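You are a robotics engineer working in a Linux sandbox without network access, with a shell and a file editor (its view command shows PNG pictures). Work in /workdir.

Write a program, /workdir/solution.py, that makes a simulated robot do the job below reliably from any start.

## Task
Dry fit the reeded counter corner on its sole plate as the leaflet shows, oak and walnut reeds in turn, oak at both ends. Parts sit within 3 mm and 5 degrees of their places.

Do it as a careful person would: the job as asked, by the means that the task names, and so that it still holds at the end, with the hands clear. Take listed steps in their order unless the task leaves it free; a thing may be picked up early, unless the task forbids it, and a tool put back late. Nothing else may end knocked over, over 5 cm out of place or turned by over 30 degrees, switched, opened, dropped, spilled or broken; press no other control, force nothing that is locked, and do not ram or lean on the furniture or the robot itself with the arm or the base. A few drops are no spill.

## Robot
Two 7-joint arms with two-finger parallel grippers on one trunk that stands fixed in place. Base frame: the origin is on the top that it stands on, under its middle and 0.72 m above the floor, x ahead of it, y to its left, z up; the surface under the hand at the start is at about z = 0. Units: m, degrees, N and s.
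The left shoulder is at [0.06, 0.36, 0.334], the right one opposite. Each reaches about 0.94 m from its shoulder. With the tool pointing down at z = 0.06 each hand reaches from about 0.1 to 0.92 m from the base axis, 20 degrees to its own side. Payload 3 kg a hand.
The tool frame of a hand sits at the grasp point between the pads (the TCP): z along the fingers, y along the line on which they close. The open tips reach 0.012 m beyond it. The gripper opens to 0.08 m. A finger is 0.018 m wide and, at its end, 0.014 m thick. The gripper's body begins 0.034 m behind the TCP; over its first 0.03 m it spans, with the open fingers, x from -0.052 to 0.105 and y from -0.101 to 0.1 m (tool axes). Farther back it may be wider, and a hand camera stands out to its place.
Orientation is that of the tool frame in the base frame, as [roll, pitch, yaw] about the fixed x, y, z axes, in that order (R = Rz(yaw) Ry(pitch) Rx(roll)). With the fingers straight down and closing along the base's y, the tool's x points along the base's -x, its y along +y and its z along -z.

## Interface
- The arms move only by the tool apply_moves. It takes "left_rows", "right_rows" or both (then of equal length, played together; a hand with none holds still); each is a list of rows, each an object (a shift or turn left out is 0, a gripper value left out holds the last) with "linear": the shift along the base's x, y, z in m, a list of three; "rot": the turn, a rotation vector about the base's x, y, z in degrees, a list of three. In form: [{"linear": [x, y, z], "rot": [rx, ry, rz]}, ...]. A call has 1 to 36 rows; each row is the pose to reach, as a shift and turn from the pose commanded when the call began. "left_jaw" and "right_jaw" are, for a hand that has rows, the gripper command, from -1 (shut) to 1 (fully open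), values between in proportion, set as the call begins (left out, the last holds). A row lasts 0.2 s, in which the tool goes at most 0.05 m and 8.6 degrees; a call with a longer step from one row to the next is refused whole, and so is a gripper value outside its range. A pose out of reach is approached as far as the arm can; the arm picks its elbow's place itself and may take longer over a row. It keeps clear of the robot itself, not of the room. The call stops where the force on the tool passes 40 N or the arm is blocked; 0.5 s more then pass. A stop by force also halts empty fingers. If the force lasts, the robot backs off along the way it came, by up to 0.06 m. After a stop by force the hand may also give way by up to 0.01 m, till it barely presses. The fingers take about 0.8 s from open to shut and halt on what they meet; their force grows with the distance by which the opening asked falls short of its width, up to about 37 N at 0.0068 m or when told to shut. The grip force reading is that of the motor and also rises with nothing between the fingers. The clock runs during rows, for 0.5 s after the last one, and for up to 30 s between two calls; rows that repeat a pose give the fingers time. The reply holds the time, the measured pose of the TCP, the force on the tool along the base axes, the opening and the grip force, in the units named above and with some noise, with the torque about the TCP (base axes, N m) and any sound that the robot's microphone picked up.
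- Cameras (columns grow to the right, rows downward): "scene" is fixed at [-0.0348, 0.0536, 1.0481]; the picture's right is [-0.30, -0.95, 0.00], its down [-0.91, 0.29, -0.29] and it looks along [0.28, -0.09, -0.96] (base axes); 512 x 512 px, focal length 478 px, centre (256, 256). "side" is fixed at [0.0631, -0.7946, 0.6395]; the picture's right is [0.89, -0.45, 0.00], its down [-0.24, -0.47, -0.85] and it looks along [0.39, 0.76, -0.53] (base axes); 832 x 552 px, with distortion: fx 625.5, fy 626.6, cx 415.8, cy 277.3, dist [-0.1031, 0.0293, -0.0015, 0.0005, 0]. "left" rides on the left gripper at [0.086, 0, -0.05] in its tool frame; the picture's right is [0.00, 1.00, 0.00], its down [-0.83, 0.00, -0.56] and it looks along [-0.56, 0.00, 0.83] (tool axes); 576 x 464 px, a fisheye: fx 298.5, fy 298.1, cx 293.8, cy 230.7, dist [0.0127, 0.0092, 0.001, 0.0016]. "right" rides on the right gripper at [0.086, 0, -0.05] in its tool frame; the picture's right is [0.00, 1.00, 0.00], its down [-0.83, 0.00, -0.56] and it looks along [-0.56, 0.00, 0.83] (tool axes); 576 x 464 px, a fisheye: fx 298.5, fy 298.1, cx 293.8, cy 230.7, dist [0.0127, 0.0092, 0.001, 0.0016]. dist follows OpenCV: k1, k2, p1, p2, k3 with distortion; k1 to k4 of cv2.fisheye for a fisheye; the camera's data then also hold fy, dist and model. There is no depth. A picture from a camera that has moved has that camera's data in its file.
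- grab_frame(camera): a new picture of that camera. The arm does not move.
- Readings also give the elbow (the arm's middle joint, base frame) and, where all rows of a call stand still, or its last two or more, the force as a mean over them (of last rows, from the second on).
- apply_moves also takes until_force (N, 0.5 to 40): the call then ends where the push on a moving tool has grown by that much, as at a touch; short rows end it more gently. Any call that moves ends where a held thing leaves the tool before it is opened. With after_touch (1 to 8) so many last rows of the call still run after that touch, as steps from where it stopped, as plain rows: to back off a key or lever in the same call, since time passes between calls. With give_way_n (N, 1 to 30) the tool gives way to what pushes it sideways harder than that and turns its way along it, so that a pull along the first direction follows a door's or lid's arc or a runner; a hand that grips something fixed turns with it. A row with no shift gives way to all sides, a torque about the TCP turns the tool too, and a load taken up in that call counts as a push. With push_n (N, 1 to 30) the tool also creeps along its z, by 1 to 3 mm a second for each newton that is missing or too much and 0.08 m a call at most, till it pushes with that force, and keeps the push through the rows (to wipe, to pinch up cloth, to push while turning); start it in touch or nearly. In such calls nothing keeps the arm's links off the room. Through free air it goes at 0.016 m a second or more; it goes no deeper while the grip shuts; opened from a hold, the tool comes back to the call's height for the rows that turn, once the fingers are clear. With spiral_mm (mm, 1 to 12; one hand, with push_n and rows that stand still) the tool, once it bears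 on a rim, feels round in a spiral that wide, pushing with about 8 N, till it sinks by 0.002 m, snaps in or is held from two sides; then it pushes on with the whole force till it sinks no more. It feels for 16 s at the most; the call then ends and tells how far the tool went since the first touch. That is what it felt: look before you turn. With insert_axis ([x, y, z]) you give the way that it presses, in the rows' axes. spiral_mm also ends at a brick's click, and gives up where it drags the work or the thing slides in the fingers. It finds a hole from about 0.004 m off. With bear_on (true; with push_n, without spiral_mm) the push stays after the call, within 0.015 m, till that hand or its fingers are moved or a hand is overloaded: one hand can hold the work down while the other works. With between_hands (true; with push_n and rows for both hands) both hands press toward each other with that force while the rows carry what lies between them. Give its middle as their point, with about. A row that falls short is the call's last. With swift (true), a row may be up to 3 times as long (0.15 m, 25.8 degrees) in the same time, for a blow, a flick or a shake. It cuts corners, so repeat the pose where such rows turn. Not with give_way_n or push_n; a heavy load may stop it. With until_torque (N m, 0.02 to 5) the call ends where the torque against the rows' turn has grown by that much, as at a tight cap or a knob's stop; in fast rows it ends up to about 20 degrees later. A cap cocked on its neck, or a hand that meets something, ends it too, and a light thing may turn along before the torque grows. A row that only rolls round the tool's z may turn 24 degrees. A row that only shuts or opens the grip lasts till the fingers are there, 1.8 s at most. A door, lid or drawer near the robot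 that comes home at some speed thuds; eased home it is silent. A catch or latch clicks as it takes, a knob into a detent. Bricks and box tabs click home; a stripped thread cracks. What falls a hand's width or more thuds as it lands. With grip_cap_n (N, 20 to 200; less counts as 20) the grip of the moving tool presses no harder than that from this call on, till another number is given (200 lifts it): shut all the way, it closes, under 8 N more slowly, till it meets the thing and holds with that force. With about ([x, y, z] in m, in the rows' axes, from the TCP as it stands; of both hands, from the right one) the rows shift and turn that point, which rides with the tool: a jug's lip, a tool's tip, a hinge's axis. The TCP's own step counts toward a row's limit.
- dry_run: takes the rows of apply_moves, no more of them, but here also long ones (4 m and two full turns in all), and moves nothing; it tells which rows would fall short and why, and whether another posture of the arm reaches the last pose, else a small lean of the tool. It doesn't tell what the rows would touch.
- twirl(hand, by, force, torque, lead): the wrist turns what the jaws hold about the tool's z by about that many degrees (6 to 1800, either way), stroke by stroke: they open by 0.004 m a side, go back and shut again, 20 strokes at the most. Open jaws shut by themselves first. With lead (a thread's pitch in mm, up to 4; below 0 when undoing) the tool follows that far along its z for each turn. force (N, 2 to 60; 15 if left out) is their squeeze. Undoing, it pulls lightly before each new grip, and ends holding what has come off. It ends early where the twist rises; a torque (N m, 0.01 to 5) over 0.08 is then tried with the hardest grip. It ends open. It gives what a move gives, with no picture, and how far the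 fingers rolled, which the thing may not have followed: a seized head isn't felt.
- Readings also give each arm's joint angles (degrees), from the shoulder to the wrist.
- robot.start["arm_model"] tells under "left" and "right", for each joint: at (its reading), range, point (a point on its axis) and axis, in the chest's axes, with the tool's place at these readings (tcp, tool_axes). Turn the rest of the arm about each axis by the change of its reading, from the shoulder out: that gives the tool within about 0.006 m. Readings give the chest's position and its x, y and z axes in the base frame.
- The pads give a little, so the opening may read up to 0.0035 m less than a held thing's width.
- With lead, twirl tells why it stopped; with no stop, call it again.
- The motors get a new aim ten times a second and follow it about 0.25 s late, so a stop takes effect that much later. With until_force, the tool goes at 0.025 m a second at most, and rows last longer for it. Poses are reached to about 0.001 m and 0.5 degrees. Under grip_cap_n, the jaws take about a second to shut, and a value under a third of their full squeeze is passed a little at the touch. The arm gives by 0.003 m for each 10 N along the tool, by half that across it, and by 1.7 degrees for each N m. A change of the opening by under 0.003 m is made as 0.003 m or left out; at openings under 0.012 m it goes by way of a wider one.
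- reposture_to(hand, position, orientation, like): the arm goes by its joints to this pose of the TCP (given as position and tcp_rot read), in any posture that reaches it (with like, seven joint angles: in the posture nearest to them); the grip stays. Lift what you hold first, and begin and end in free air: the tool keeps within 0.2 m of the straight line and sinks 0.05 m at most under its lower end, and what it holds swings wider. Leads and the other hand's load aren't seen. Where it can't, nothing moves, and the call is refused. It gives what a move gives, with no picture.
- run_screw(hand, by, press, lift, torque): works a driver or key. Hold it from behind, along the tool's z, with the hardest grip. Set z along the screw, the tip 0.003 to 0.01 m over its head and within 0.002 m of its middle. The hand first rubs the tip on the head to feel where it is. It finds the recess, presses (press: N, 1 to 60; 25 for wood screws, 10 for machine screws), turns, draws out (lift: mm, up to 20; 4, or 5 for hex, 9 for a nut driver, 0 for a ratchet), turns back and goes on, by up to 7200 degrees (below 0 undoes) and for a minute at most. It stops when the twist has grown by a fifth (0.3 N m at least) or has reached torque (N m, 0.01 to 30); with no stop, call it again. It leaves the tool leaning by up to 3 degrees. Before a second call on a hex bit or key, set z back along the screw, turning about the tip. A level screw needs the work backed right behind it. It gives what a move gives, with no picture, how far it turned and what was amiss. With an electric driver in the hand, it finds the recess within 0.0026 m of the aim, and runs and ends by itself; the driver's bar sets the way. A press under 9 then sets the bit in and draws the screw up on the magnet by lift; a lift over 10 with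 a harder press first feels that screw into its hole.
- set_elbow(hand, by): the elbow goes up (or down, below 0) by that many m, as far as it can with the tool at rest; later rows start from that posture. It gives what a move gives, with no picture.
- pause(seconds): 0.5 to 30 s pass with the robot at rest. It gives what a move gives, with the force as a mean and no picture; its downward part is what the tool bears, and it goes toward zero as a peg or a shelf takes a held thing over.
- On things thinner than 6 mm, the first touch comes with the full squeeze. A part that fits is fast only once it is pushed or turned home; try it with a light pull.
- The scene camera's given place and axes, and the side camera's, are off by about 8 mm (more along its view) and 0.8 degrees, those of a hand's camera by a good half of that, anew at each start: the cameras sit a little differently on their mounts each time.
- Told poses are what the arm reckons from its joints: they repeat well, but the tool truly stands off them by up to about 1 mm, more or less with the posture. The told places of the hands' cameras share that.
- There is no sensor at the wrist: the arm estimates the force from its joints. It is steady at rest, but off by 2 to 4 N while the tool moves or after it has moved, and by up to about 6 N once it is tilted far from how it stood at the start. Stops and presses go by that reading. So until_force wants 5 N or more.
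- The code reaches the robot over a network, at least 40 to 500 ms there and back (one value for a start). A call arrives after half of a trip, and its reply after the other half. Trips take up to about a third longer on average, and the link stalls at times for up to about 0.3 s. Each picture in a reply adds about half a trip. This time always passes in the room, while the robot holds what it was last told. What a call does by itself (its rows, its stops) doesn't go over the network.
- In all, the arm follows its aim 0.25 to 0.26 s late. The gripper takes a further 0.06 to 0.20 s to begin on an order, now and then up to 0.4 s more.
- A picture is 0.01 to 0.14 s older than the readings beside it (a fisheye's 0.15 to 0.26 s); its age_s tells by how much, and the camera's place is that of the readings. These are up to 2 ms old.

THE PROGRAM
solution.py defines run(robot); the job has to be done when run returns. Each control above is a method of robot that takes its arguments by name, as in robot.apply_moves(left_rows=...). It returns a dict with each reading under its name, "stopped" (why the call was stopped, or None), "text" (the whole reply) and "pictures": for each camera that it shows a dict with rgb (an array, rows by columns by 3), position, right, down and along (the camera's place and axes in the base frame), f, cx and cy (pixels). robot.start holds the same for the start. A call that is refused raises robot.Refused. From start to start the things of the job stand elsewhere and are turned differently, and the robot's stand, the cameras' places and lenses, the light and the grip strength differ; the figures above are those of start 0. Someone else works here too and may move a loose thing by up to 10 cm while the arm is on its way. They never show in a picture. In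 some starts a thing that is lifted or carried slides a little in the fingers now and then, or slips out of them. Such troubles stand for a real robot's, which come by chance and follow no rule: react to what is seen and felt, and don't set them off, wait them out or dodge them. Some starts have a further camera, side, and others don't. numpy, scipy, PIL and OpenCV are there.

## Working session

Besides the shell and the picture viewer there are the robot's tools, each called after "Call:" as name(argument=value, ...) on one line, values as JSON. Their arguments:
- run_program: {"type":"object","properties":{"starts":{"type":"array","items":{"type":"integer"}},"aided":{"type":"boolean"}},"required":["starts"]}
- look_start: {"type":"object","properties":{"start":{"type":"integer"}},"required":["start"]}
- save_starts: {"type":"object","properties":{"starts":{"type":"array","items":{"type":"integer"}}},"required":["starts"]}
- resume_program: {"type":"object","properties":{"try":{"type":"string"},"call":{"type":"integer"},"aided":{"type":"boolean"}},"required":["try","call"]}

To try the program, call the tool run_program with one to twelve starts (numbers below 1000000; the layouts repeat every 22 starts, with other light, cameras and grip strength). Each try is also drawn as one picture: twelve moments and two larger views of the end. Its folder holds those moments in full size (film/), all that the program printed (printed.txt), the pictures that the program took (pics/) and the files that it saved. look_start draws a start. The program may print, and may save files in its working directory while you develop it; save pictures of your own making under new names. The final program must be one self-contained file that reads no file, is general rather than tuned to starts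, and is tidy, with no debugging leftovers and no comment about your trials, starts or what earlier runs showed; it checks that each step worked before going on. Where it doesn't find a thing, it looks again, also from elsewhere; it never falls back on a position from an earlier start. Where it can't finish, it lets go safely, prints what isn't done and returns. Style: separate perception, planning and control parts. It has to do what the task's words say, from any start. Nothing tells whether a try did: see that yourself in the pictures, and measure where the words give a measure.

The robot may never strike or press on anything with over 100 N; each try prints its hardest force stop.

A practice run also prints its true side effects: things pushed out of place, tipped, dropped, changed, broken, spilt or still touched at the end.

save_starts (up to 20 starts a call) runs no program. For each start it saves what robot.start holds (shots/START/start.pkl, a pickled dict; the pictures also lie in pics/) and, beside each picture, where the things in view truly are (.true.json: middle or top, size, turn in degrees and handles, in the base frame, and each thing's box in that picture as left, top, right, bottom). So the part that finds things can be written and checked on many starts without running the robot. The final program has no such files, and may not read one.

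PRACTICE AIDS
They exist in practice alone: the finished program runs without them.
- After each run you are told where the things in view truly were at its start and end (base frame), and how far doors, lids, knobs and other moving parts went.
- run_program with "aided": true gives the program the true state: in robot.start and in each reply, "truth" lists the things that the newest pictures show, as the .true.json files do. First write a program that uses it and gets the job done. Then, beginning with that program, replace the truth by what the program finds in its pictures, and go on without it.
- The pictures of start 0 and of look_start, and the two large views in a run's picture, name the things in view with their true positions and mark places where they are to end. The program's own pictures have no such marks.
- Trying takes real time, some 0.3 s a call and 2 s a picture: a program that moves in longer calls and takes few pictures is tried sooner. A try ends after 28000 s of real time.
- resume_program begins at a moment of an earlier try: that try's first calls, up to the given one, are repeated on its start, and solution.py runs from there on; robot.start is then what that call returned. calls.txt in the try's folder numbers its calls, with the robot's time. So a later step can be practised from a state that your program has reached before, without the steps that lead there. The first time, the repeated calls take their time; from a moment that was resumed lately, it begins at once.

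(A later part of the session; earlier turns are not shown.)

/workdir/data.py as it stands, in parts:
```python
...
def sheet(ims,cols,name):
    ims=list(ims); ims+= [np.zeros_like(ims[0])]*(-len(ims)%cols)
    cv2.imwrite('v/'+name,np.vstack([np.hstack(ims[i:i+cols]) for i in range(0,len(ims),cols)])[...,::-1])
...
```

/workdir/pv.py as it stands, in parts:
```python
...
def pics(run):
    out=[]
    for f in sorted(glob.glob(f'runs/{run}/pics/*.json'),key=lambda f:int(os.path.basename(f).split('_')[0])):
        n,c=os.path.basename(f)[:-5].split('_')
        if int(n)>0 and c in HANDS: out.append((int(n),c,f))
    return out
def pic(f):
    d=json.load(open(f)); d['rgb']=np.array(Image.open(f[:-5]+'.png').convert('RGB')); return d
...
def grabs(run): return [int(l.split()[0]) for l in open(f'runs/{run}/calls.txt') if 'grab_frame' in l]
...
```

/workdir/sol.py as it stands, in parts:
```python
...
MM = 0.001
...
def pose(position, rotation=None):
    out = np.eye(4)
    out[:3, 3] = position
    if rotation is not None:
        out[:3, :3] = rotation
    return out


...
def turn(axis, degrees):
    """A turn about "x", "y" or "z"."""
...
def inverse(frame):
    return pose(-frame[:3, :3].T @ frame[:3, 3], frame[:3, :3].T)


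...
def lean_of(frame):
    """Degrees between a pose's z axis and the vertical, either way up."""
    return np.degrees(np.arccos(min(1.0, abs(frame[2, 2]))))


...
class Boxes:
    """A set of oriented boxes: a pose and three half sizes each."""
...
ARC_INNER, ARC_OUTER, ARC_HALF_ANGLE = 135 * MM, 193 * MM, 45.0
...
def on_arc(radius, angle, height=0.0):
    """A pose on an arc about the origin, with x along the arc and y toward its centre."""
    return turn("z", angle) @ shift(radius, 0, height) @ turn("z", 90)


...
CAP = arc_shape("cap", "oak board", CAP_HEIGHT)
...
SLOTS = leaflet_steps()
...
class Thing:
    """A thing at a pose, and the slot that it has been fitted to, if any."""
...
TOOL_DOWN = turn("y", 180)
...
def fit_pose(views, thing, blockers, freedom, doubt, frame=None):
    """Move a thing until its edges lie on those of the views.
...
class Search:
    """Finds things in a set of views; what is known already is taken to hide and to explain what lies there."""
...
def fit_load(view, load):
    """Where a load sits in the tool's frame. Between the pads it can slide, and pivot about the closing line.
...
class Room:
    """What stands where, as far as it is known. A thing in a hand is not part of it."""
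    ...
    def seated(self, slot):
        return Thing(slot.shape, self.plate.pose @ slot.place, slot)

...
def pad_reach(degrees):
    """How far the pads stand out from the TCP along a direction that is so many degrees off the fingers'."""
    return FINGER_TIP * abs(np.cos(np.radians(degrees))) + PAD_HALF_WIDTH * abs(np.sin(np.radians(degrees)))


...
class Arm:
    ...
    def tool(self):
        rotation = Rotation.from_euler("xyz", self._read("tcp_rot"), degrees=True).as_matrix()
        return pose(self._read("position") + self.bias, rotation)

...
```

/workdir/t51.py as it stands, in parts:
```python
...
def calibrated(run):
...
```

View /workdir/v/a.png

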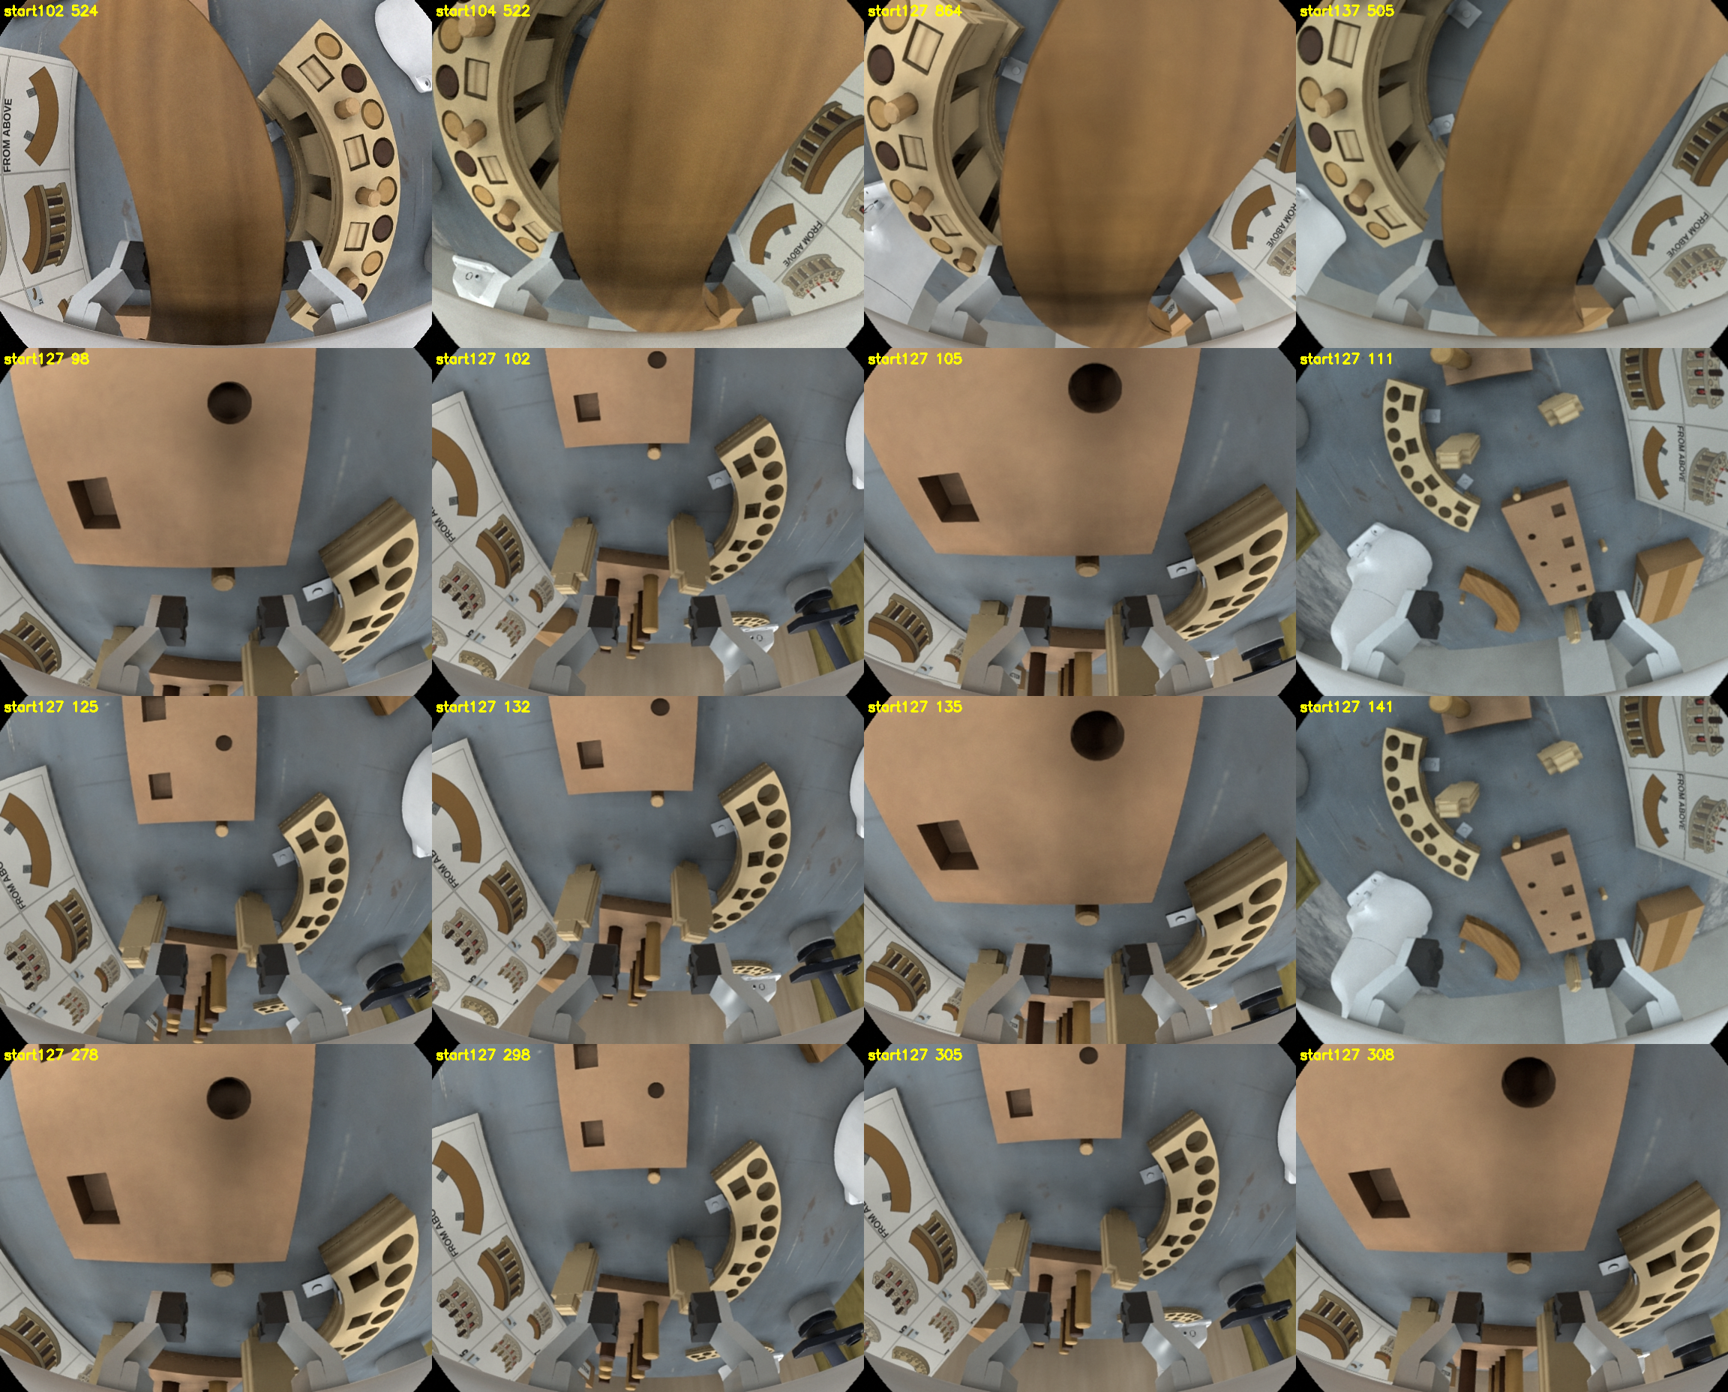

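View /workdir/v/b.png

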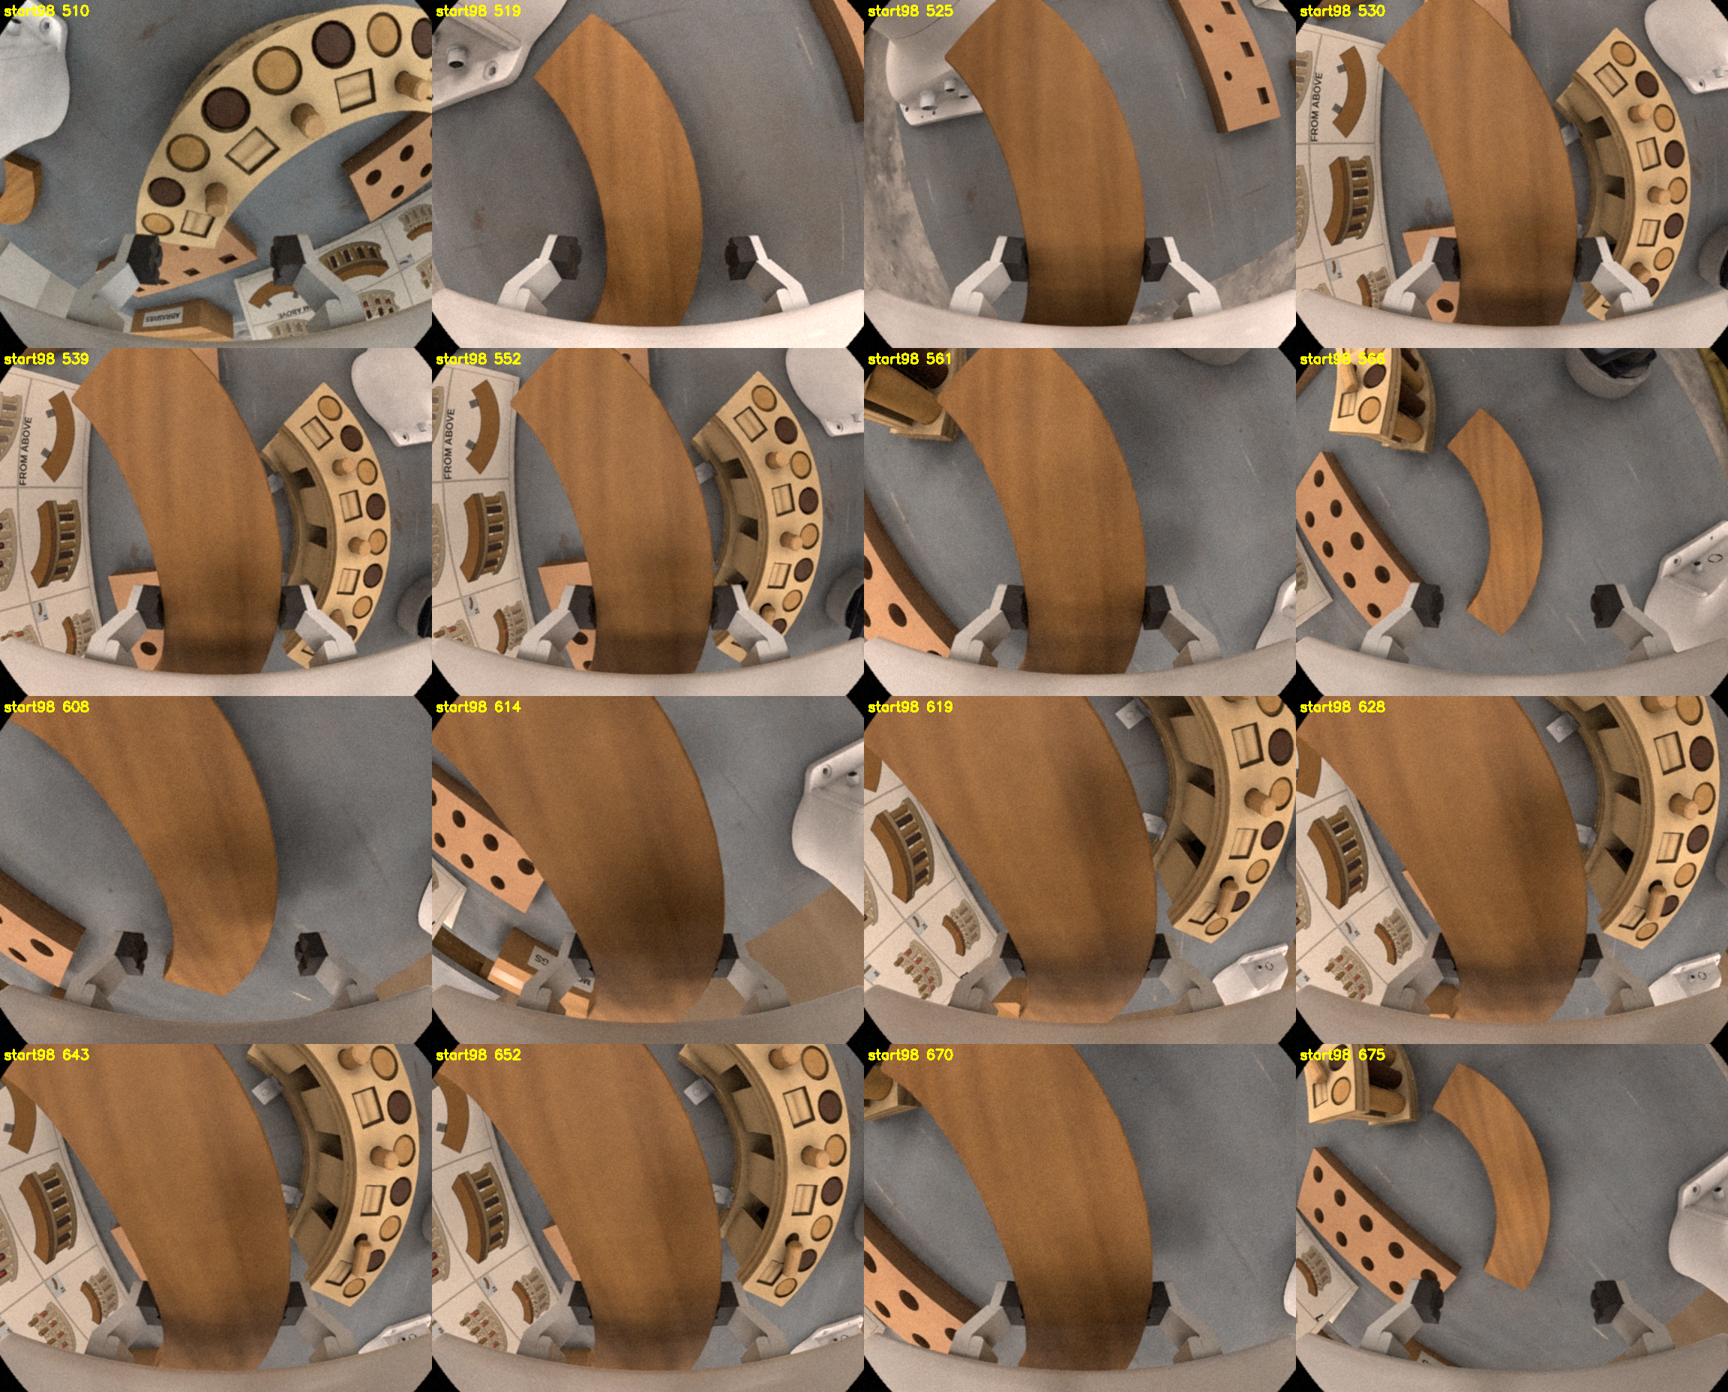

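```bash
cd /workdir && cat t51.py; sed -n 280,304p src/60_control.py; grep -n "def belies" -A22 src/*.py | cut -d- -f3- ; grep -n "def fit_thing\|def refit\|def fit_\|^class \|def holds" src/20_perception.py src/30_search.py
```

```text
from pv import *
def calibrated(run):
    f=f'v/cal_{run}.pkl'; P=pics(run); G=grabs(run); L={}
    def V(n,opening=0.08):
        _,c,fn=P[G.index(n)]; p=pic(fn); L.setdefault(c,Lens(p)); v=View(p,L[c],opening,CAMERA_POST); v.hand=c; v.no=n; return v
    views=[V(n) for n in G[:18]]
    if os.path.exists(f): plate,err=pickle.load(open(f,'rb'))
    else:
        plate=Search(views[:12],[]).rough_plate((0.05,0.7,-0.6,0.6))
        fits=[calibrate([v for v in views if v.hand==h],plate,Boxes()) for h in HANDS]
        print([round(x.support,2) for x in fits]); plate=between(fits[0].pose,fits[1].pose,.5); err={h:L[h].error for h in HANDS}
        pickle.dump((plate,err),open(f,'wb'))
    for h in HANDS: L[h].error=err[h]
    return V,Thing(PLATE,plate)
if __name__=='__main__':
    V,plate=calibrated('032_start83'); room=Room([plate],True)
    room.things+= [room.seated(s) for s in SLOTS if s.shape not in (DOWEL,CAP)]
    D=[room.seated(s) for s in SLOTS if s.shape is DOWEL]; B=boxes_of(room.things)
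    for n in (552,597,644):
        v=V(n,0.052)
        for d in D:
            fr=(1*MM,1*MM,3*MM,1.5,1.5,1.5)
            h,p=(fit_pose([v],d.at(raised(d.pose,z)),B,fr,3*MM) for z in (0,d.slot.entry))
            ray=unit(d.middle-v.eye)
            print(n,d.middle.round(3),is_seated(v,d,B),'%.2f/%d %.2f'%(h.support,h.count,p.support),'mis %.1f'%(mismatch(d,d.at(h.pose))/MM),'slope %.0f'%np.degrees(np.arccos(-ray[2])),'dist %.2f'%length(d.middle-v.eye))
    G=grabs('032_start83'); print([n for n in G if n>1100])

class Fitter:
    """Carries out moves, and checks each stage by sight or by touch."""

    # Where to feel for a slot, in millimetres along the arc and out from it.
    NUDGES = sorted(itertools.product((0, 1.5, -1.5, 3, -3), (0, 1.5, -1.5)), key=lambda n: np.hypot(n[0], 1.4 * n[1]))

    def __init__(self, rig, room):
        self.rig, self.room = rig, room

    def _look_between(self, arm):
        """A view from high up, with the empty jaws open so that they hide little."""
        if arm.opening < 30 * MM:
            arm.set_jaws(50 * MM)
        return self.rig.look(arm)

    def _spot(self, views, thing):
        """Bring a thing's pose up to date from the view from above it and, later, the one from close by."""
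        others = self.room.others(thing)
        fit = examine(views, thing, others, 6 * MM if len(views) == 1 else 3 * MM)
        if not fit.holds(0.55) or belies(views[-1], thing.at(fit.pose), others):
            self.room.things.remove(thing)
            raise Mishap(f"the {thing.shape.name} is not where it was", thing.middle)
        ends_in_sight = len(views) == 1 or thing.shape is not CAP
        if ends_in_sight or mismatch(thing, thing.at(fit.pose)) > 3 * MM:
src/30_search.py:177:def belies(view, thing, others):
    """Whether a view misses edges that it should show of a thing."""
    fit = fit_pose([view], thing, boxes_of(others), resting(2 * MM, 3), 3 * MM)
    return fit.count > 15 and fit.support < 0.3


def is_there(views, thing, others):
    """Whether views bear a thing out just where it is supposed to be."""
    fit = examine(views, thing, others, 3 * MM)
    return fit.holds(least_support(thing.shape)) and mismatch(thing, thing.at(fit.pose)) < 2.5 * MM


def as_it_stands(views, part, others):
    """A part that is in its slot, or else a loose reed that stands proud because its foot has missed its hole."""
    proud = part.at(raised(part.pose, REED_DEPTH))
    blockers = boxes_of(others) + part.boxes.grown(3 * MM)
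    if part.shape in REEDS and fit_pose(views, proud, blockers, (1.5 * MM,) * 3 + (1,) * 3, 3 * MM).holds(0.75):
        return proud
    return part


def overlaps(thing, others):
    """Whether a thing takes room that one of the others has; holes aside."""
src/20_perception.py:21:class Lens:
src/20_perception.py:52:class View:
src/20_perception.py:114:class Trace:
src/20_perception.py:198:class Fit:
src/20_perception.py:204:    def holds(self, support=0.5):
src/20_perception.py:214:def fit_pose(views, thing, blockers, freedom, doubt, frame=None):
src/30_search.py:5:class Evidence:
src/30_search.py:219:class Search:
src/30_search.py:304:def fit_load(view, load):
```

```bash
cd /workdir && awk '$1>=516 && $1<=566' runs/034_start98/calls.txt | cut -c1-210
```

```text
516 994.6 s grab_frame
517 996.8 s apply_moves
518 998.0 s pause
519 998.2 s grab_frame
520 999.7 s apply_moves
521 1002.0 s apply_moves
522 1004.8 s apply_moves
523 1007.1 s apply_moves
524 1008.4 s pause
525 1008.6 s grab_frame
526 1014.3 s reposture_to
527 1015.4 s apply_moves
528 1017.4 s apply_moves
529 1018.6 s pause
530 1018.8 s grab_frame
531 1022.8 s apply_moves
532 1024.5 s apply_moves
533 1026.7 s apply_moves
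534 1028.0 s apply_moves
535 1029.8 s apply_moves
536 1031.0 s apply_moves
537 1033.1 s apply_moves
538 1034.3 s pause
539 1034.6 s grab_frame
540 1037.4 s apply_moves
541 1039.1 s apply_moves
542 1041.1 s apply_moves
543 1042.5 s apply_moves
544 1044.3 s apply_moves
545 1045.7 s apply_moves
546 1047.8 s apply_moves
547 1049.3 s apply_moves
548 1051.0 s apply_moves
549 1052.2 s apply_moves
550 1054.1 s apply_moves
551 1055.4 s pause
552 1055.6 s grab_frame
553 1058.4 s apply_moves
554 1060.2 s apply_moves
555 1062.3 s apply_moves
556 1063.6 s apply_moves
557 1065.4 s apply_moves
558 1067.8 s reposture_to
559 1069.7 s apply_moves
560 1071.0 s pause
561 1071.2 s grab_frame
562 1074.9 s apply_moves
563 1077.9 s apply_moves
564 1080.1 s apply_moves
565 1081.3 s pause
566 1081.5 s grab_frame
```

```bash
cd /workdir && cat > t67.py <<'EOF'
from t51 import *
run='034_start98'
ims=[]
for n in (530,539,552):
    im=pic(pics(run)[grabs(run).index(n)][2])['rgb']; im=np.clip(im*min(2.5,110/np.median(im)),0,255).astype(np.uint8)
    ims.append(cv2.resize(im[270:440,370:540],None,fx=3,fy=3,interpolation=cv2.INTER_CUBIC))
sheet(ims,3,'a.png')
V,plate=calibrated(run); room=Room([plate],True)
cap=room.seated([s for s in SLOTS if s.shape is CAP][0])
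for n in (525,530,539,552,561): 
    v=V(n,0.056); print(n,v.hand,v.tool[:3,3].round(4),round(lean_of(v.tool),1))
EOF
python3 t67.py; sed -n 195,275p src/20_perception.py; sed -n 150,176p src/30_search.py; sed -n 300,345p src/30_search.py
```

```text
[np.float64(0.99), np.float64(0.99)]
525 right [ 0.134 -0.592  0.169] 30.0
530 right [ 0.339 -0.134  0.166] 30.3
539 right [ 0.34  -0.136  0.173] 29.6
552 right [ 0.339 -0.135  0.172] 25.3
561 right [0.217 0.129 0.065] 28.1


@dataclass
class Fit:
    """A fitted pose, the share of its visible edges that the pictures bear out, and how many those are."""
    pose: np.ndarray
    support: float
    count: float

    def holds(self, support=0.5):
        return self.support > support and self.count > 8


def support_of(traces, frame):
    total = sum(t.weights.sum() for t in traces)
    borne = sum((t.weights * t.sharp * ramp(-np.abs(t.misses(frame)[1]), -1.6, -0.8)).sum() for t in traces)
    return Fit(frame, borne / max(total, 1e-9), total)


def fit_pose(views, thing, blockers, freedom, doubt, frame=None):
    """Move a thing until its edges lie on those of the views.

    `freedom` tells how far it may be expected to shift (m) and turn (degrees) along and about
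    the axes of `frame`, which by default are the base's axes through its middle.
    """
    frame = pose(thing.middle) if frame is None else frame
    stiffness = np.diag(1 / np.maximum(np.r_[freedom[:3], np.radians(freedom[3:])], 1e-7) ** 2)
    start, moved, traces = inverse(frame) @ thing.pose, EYE, []
    for reach in narrowing(doubt):
        now = thing.at(frame @ moved @ start)
        traces = [t for t in (trace_edges(v, now, blockers, reach) for v in views) if t]
        for _ in range(3 if traces else 0):
            matrix, vector = stiffness.copy(), -stiffness @ untwist(moved)
            for trace in traces:
                world, misses, slopes = trace.misses(frame @ moved @ start)
                slopes = slopes @ frame[:3, :3]
                rows = np.c_[slopes, cross(carry(inverse(frame), world), slopes)]
                weighted = rows.T * trust(trace, misses, tolerance_of(misses))
                matrix, vector = matrix + weighted @ rows, vector + weighted @ misses
            moved = twist(np.linalg.solve(matrix, vector)) @ moved
    fit = support_of(traces, frame @ moved @ start)
    if thing.shape.round:
        unspun = pose(fit.pose[:3, 3], thing.pose[:3, :3])
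        fit.pose = tipped(unspun, fit.pose[:3, 3], thing.pose[:3, 2], fit.pose[:3, 2])
    return fit


def resting(distance, degrees):
    """The freedom of a thing that stays flat on what bears it."""
    return (distance, distance, 0, 0, 0, degrees)


def calibrate(views, plate, blockers):
    """Learn how a camera sits on its mount from views of the sole plate, and return the plate's fit."""
    lens = views[0].lens
    stiffness = np.diag(1 / np.r_[[0.008] * 3, np.radians([0.8] * 3), 1.0, 1.0, 1.0] ** 2)
    frame, middle = plate.pose, pose(plate.middle)
    for doubt in (12 * MM, 4 * MM):
        traces = []
        for view in views:
            alone = fit_pose([view], plate.at(frame), blockers, (doubt, doubt, doubt / 2, 0.7, 0.7, 4), doubt)
            if alone.holds(0.7) and alone.count > 120:
                traces.append(trace_edges(view, plate.at(alone.pose), blockers, 1 * MM))
        if len(traces) < 3:
            return Fit(frame, 0.0, 0.0)
        for _ in range(8):
            matrix, vector = stiffness.copy(), -stiffness @ np.r_[untwist(lens.error), 0, 0, 0]
            tolerance = tolerance_of(np.concatenate([trace.misses(frame)[1] for trace in traces]))
            for trace in traces:
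                world, misses, slopes = trace.misses(frame)
                camera = trace.view.camera
                local = slopes @ camera[:3, :3]
                rows = np.c_[-local, -cross(carry(inverse(camera), world), local),
                             slopes[:, :2], cross(world - middle[:3, 3], slopes)[:, 2]]
                weighted = rows.T * trust(trace, misses, tolerance)
                matrix, vector = matrix + weighted @ rows, vector + weighted @ misses
            step = np.linalg.solve(matrix, vector)
            lens.error = lens.error @ twist(step[:6])
            frame = middle @ twist(np.r_[step[6:8], 0, 0, 0, step[8]]) @ inverse(middle) @ frame
    return support_of(traces, frame)

    """Fit a thing to several views: as it rests where that explains them, or else in any pose."""
    blockers, thing = boxes_of(others), set_down(thing, others)
    views = telling_views(views, thing, blockers)
    fit = fit_pose(views, thing, blockers, resting(doubt, 12), doubt)
    if thing.shape in LOOSE and len(views) > 1 and 0.3 < fit.support < 0.93:
        free = fit_pose(views, thing.at(fit.pose), blockers, (6 * MM,) * 3 + (10,) * 3, doubt)
        free = fit_pose(views, thing.at(free.pose), blockers, (3 * MM,) * 3 + (5,) * 3, doubt / 2)
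        if free.support > fit.support + 0.05 and thing.at(free.pose).boxes.lowest().min() > -4 * MM:
            fit = replace(free, pose=set_down(thing.at(free.pose), others).pose)
    colour = colour_match(views, thing.shape.material, carry(fit.pose, thing.shape.skin), blockers)
    return Fit(fit.pose, fit.support * ramp(colour, 0.15, 0.6), fit.count)


def least_support(shape):
    """The share of its edges that must be borne out for a thing to count as seen."""
    return 0.6 if shape in BARS else 0.25 if shape is LEAFLET else 0.45


def is_gone(views, thing, others):
    """Whether views that would show a thing well don't bear it out. A fitted part shows less of itself."""
    skin, blockers = carry(thing.pose, thing.shape.skin), boxes_of(others)
    share, near = (0.4, 0.32) if thing.slot else (0.7, 0.55)
    views = [view for view in views
             if view.sees(skin, blockers).mean() > share and length(thing.middle - view.eye) < near]
    return len(views) > 1 and not examine(views, thing, others, 4 * MM).holds(0.45)


# =============================================================================
# Perception: parts in the hand and in their slots
# =============================================================================

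def fit_load(view, load):
    """Where a load sits in the tool's frame. Between the pads it can slide, and pivot about the closing line.

    The held cap shows neither holes nor ends, so it is taken to have kept its place along its arc. A dowel shows
    only its two ends and lies along the whole of the pads, so it is taken to slide down at the most. A bar seen
    from its end hardly shows a pivot, so a fit with little of it is tried first.
    """
    sideways = (0,) if load.shape in (CAP, DOWEL) else (0, 5, -5)
    pivots = (0,) if load.shape is DOWEL else (0, 5, -5, 10, -10, 16, -16, 24, -24)
    frame = view.tool @ turn("y", np.degrees(np.arctan2(-view.tool[2, 0], -view.tool[2, 2])))

    def from_guess(pivot, across, down, play=5):
        freedom = (3 * MM if any(sideways) else 0.1 * MM, 0.5 * MM, 3 * MM, 0.7, play if any(pivots) else 0.1, 0.7)
        moved = frame @ shift(across * MM, 0, down * MM) @ turn("y", pivot) @ inverse(frame)
        return fit_pose([view], load.at(moved @ view.tool @ load.pose), Boxes(), freedom, 4 * MM, frame)

    def better(fit, rivals, lead):
        return max([fit] + rivals, key=lambda one: (one.support + lead * (one is fit)) * (one.count > 8))

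    best = better(from_guess(0, 0, 0, play=1), [from_guess(0, 0, 0)], 0.05)
    if not best.holds(0.8):
        best = better(best, [from_guess(*guess) for guess in itertools.product(pivots, sideways, (0, 6, 12))], 0.1)
    return Fit(inverse(view.tool) @ best.pose, best.support, best.count)


def guide_offset(view, guide, blockers):
    """The small motion from where a fixed arc is taken to be to where a view shows it, or None."""
    fit = fit_pose([view], guide, blockers, (2 * MM, 2 * MM, 1.5 * MM, 0.15, 0.15, 0.7), 3 * MM)
    return fit.pose @ inverse(guide.pose) if fit.holds(0.6) and fit.count > 60 else None


def is_seated(view, part, blockers):
    """Whether a view shows a part down in its slot rather than perched on it."""
    freedom = (1 * MM, 1 * MM, 3 * MM, 1.5, 1.5, 1.5)
    home, proud = (fit_pose([view], part.at(raised(part.pose, height)), blockers, freedom, 3 * MM)
                   for height in (0.0, part.slot.entry))
    least = max(0.6 if part.shape is DOWEL else 0.4, proud.support - 0.1)
    return home.holds(least) and mismatch(part, part.at(home.pose)) < 3.5 * MM
```

View /workdir/v/a.png

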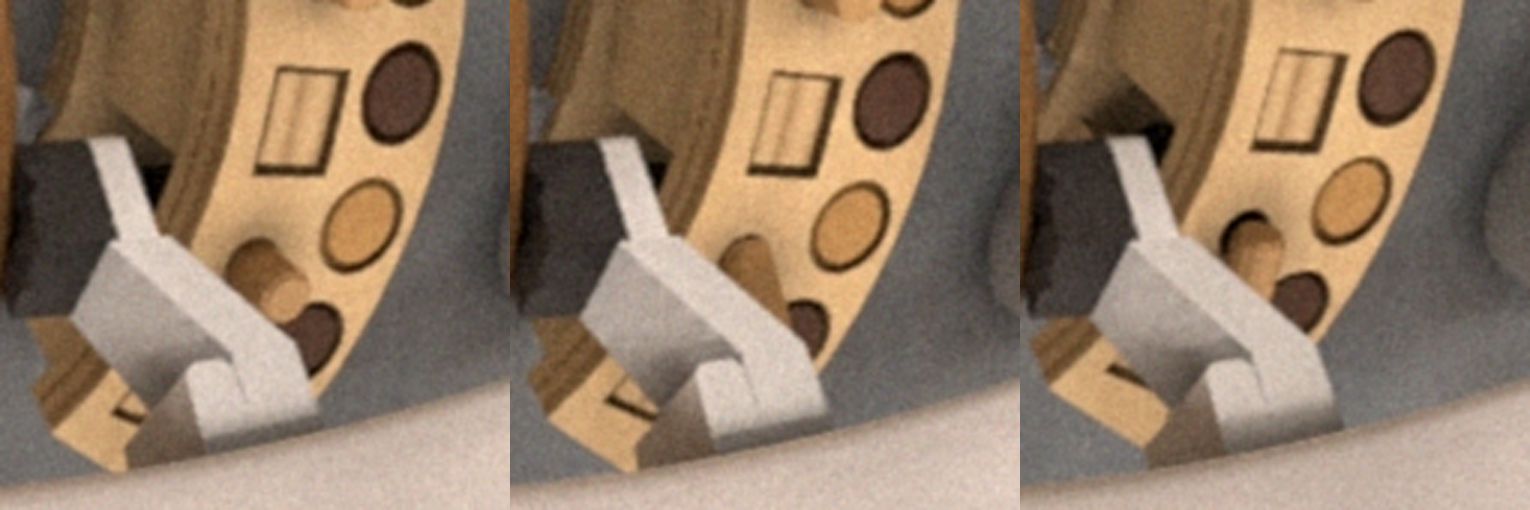

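```bash
cd /workdir && cat > t68.py <<'EOF'
from t51 import *
def held_cap(V,n):
    v=V(n,0.056); lean=lean_of(v.tool); out=[]
    for angle,spin,ln in itertools.product(range(-25,26,5),(0,180),(0,15,-15,30,-30)):
        if abs(abs(ln)-lean)>8: continue
        tool=on_arc((ARC_INNER+ARC_OUTER)/2,angle,3.5*MM+pad_reach(ln))@turn('z',spin)@turn('y',ln)@TOOL_DOWN
        t=Thing(CAP,v.tool@inverse(tool))
        if lean_of(t.pose)>10: continue
        f=fit_pose([v],t,Boxes(),(3*MM,3*MM,3*MM,3,3,1),4*MM,pose(v.tool[:3,3])); out.append((f.support*min(1,f.count/100),f,angle,spin,ln,inverse(tool)))
    s,f,angle,spin,ln,load=max(out,key=lambda o:o[0])
    g=fit_load(v,Thing(CAP,load))
    def des(P):
        x,y,z=inverse(P)[:3,3]; ax=inverse(P)[:3,2]
        return 'ang %.2f r %.1f z %.1f lean %.1f side %.1f'%(np.degrees(np.arctan2(y,x)),1000*np.hypot(x,y),1000*z,np.degrees(np.arccos(-ax[2])),np.degrees(np.arcsin(inverse(P)[2,1])))
    print(n,(angle,spin,ln),'plan',des(load),'| free %.2f/%d'%(f.support,f.count),des(inverse(v.tool)@f.pose),'| prog %.2f/%d'%(g.support,g.count),des(g.pose),flush=True)
if __name__=='__main__':
    V,plate=calibrated('034_start98')
    for n in (525,530,539,552,728,733): held_cap(V,n)
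    for run in ('034_start102','033_start107','033_start94'):
        V,plate=calibrated(run); print(run); held_cap(V,grabs(run)[-2])
EOF
python3 t68.py
cat > t69.py <<'EOF'
from t51 import *
run='034_start127'; V,plate=calibrated(run)
G=grabs(run); far=[V(n,0.052) for n in (111,114,117,120)]
S=Search(far,[plate])
import inspect; print(inspect.getsource(Search))
EOF
python3 t69.py
```

```text
525 (-5, 180, 30) plan ang -5.00 r 164.0 z 18.4 lean 30.0 side 0.0 | free 0.99/109 ang -5.91 r 163.5 z 24.5 lean 30.0 side 1.0 | prog 0.88/109 ang -4.99 r 163.7 z 24.6 lean 29.6 side -0.3
530 (-5, 180, 30) plan ang -5.00 r 164.0 z 18.4 lean 30.0 side 0.0 | free 0.98/109 ang -5.90 r 163.6 z 24.6 lean 29.8 side 0.7 | prog 0.88/107 ang -4.81 r 163.7 z 24.8 lean 29.5 side -0.2
539 (-5, 180, 30) plan ang -5.00 r 164.0 z 18.4 lean 30.0 side 0.0 | free 0.98/104 ang -5.81 r 163.6 z 24.4 lean 25.4 side 1.2 | prog 0.89/104 ang -4.83 r 163.8 z 24.5 lean 24.9 side -0.0
552 (-5, 180, 30) plan ang -5.00 r 164.0 z 18.4 lean 30.0 side 0.0 | free 0.99/107 ang -5.96 r 163.6 z 24.5 lean 28.6 side 0.8 | prog 0.89/107 ang -5.00 r 163.7 z 24.7 lean 28.2 side -0.2
728 (-5, 180, 15) plan ang -5.00 r 164.0 z 17.4 lean 15.0 side 0.0 | free 0.94/96 ang -5.39 r 163.7 z 18.4 lean 14.7 side -0.3 | prog 0.88/96 ang -5.00 r 163.7 z 18.4 lean 14.8 side 0.1
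733 (-5, 180, 15) plan ang -5.00 r 164.0 z 17.4 lean 15.0 side 0.0 | free 0.90/100 ang -5.47 r 163.8 z 22.4 lean 16.0 side -0.6 | prog 0.86/99 ang -5.03 r 163.8 z 22.4 lean 16.1 side -0.4
[np.float64(0.98), np.float64(0.99)]
034_start102
524 (-5, 180, 30) plan ang -5.00 r 164.0 z 18.4 lean 30.0 side 0.0 | free 0.98/102 ang -5.64 r 163.7 z 19.5 lean 30.0 side 0.3 | prog 0.91/102 ang -5.00 r 163.7 z 19.4 lean 30.0 side -0.1
[np.float64(0.99), np.float64(0.99)]
033_start107
652 (-5, 180, 30) plan ang -5.00 r 164.0 z 18.4 lean 30.0 side 0.0 | free 0.99/107 ang -5.38 r 163.9 z 20.3 lean 30.4 side 0.1 | prog 0.97/109 ang -5.01 r 163.8 z 20.5 lean 30.0 side 0.3
[np.float64(1.0), np.float64(0.99)]
033_start94
519 (-25, 180, 15) plan ang -25.00 r 164.0 z 17.4 lean 15.0 side 0.0 | free 0.99/90 ang -25.15 r 164.0 z 18.4 lean 15.2 side -0.1 | prog 0.97/91 ang -25.00 r 164.0 z 18.4 lean 15.2 side -0.1
[np.float64(0.99), np.float64(0.99)]
class Search:
    """Finds things in a set of views; what is known already is taken to hide and to explain what lies there."""

    def __init__(self, views, known):
        self.views, self.known = views, list(known)
        self.depths = {view: view.depths(view.robot + boxes_of(known)) for view in views}

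    def _accept(self, thing):
        self.known.append(thing)
        for view, depth in self.depths.items():
            np.minimum(depth, view.depths(thing.boxes), out=depth)

    def _candidates(self, shape, attitudes, region, count):
        """Things of a shape that might be there, a few for each place and no two of them alike."""
        chosen, middles, apart = [], np.zeros((0, 3)), 7 * MM if shape in BARS + ARCS else 16 * MM
        for frame in guesses(self.depths, boxes_of(self.known), shape, attitudes, region):
            thing, middle = Thing(shape, frame), carry(frame, shape.skin.mean(0))
            near = np.flatnonzero(length(middles - middle) < max(shape.size[0], 20 * MM))
            if len(near) < 3 and all(mismatch(thing, chosen[k]) > apart for k in near):
                chosen, middles = chosen + [thing], np.r_[middles, [middle]]
                yield thing
            if len(chosen) == count:
                return

    def _best_of(self, rated, wanted):
        """Accept the best rated things that have room where they are."""
        found = []
        for _, thing in sorted(rated, key=lambda pair: -pair[0]):
            if len(found) < wanted and not overlaps(thing, self.known) and not floats(thing, self.known):
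                self._accept(thing)
                found.append(thing)
        return found

    def _round(self, shape, attitudes, region, wanted, support):
        rated = []
        for thing in self._candidates(shape, attitudes, region, 3 * wanted + 30):
            sure = [other for rating, other in rated if rating > 0.8]
            if len(sure) == wanted:
                break
            if not overlaps(thing, self.known + sure):
                fit = examine(self.views, thing, self.known, 7 * MM if shape in BARS else 12 * MM)
                if fit.holds(support):
                    rated.append((fit.support, thing.at(fit.pose)))
        return self._best_of(rated, wanted)

    def find(self, shape, wanted, region, awkward=False):
        """Up to so many things of a shape within (x0, x1, y0, y1)."""
        attitudes = awkward_attitudes(shape) if awkward else plain_attitudes(shape)
        found = []
        while len(found) < wanted:
            more = self._round(shape, attitudes, region, wanted - len(found), least_support(shape))
            if not more:
                break
            found += more
        return found

    def dowels_on(self, rib, wanted):
        """Up to so many dowels that lie on the rib. Their colour is too like its own, so only their edges tell."""
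        views = telling_views([view for view in self.views if length(rib.middle - view.eye) < 0.45], rib, Boxes(), 4)
        radii, rated = np.linspace(ARC_INNER + DOWEL_WIDTH / 2, ARC_OUTER - DOWEL_WIDTH / 2, 7), []
        for radius, angle, bearing in itertools.product(radii, range(-42, 43, 3), range(0, 180, 30)):
            place = on_arc(radius, angle, RIB_HEIGHT + DOWEL_WIDTH / 2) @ turn("z", bearing + 15 * angle)
            guess = Thing(DOWEL, rib.pose @ place @ turn("x", 90))
            fit = fit_pose(views[:1], guess, Boxes(), resting(5 * MM, 15), 5 * MM)
            if len(views) > 1 and fit.holds(0.45):
                fit = fit_pose(views, guess.at(fit.pose), Boxes(), resting(3 * MM, 8), 3 * MM)
                rated.append((fit.support, guess.at(fit.pose)))
        return self._best_of([pair for pair in rated if pair[0] > 0.62], wanted)

    def rough_plate(self, region):
        """The sole plate, before the cameras are calibrated: the bored arc that has no dowel holes."""
        best, best_rating = None, 0.7
        for thing in self._candidates(PLATE, plain_attitudes(PLATE), region, 9):
            views = telling_views(self.views, thing, Boxes(), 3)
            fits = [fit_pose([view], thing, Boxes(), (0.02, 0.02, 0.006, 1, 1, 5), 12 * MM) for view in views]
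            rating = sum(fit.support * unbored(view, fit.pose) for view, fit in zip(views, fits)) / 3
            if rating > best_rating:
                best, best_rating = thing.at(fit_pose(views, thing, Boxes(), resting(0.02, 5), 12 * MM).pose), rating
        return best
```

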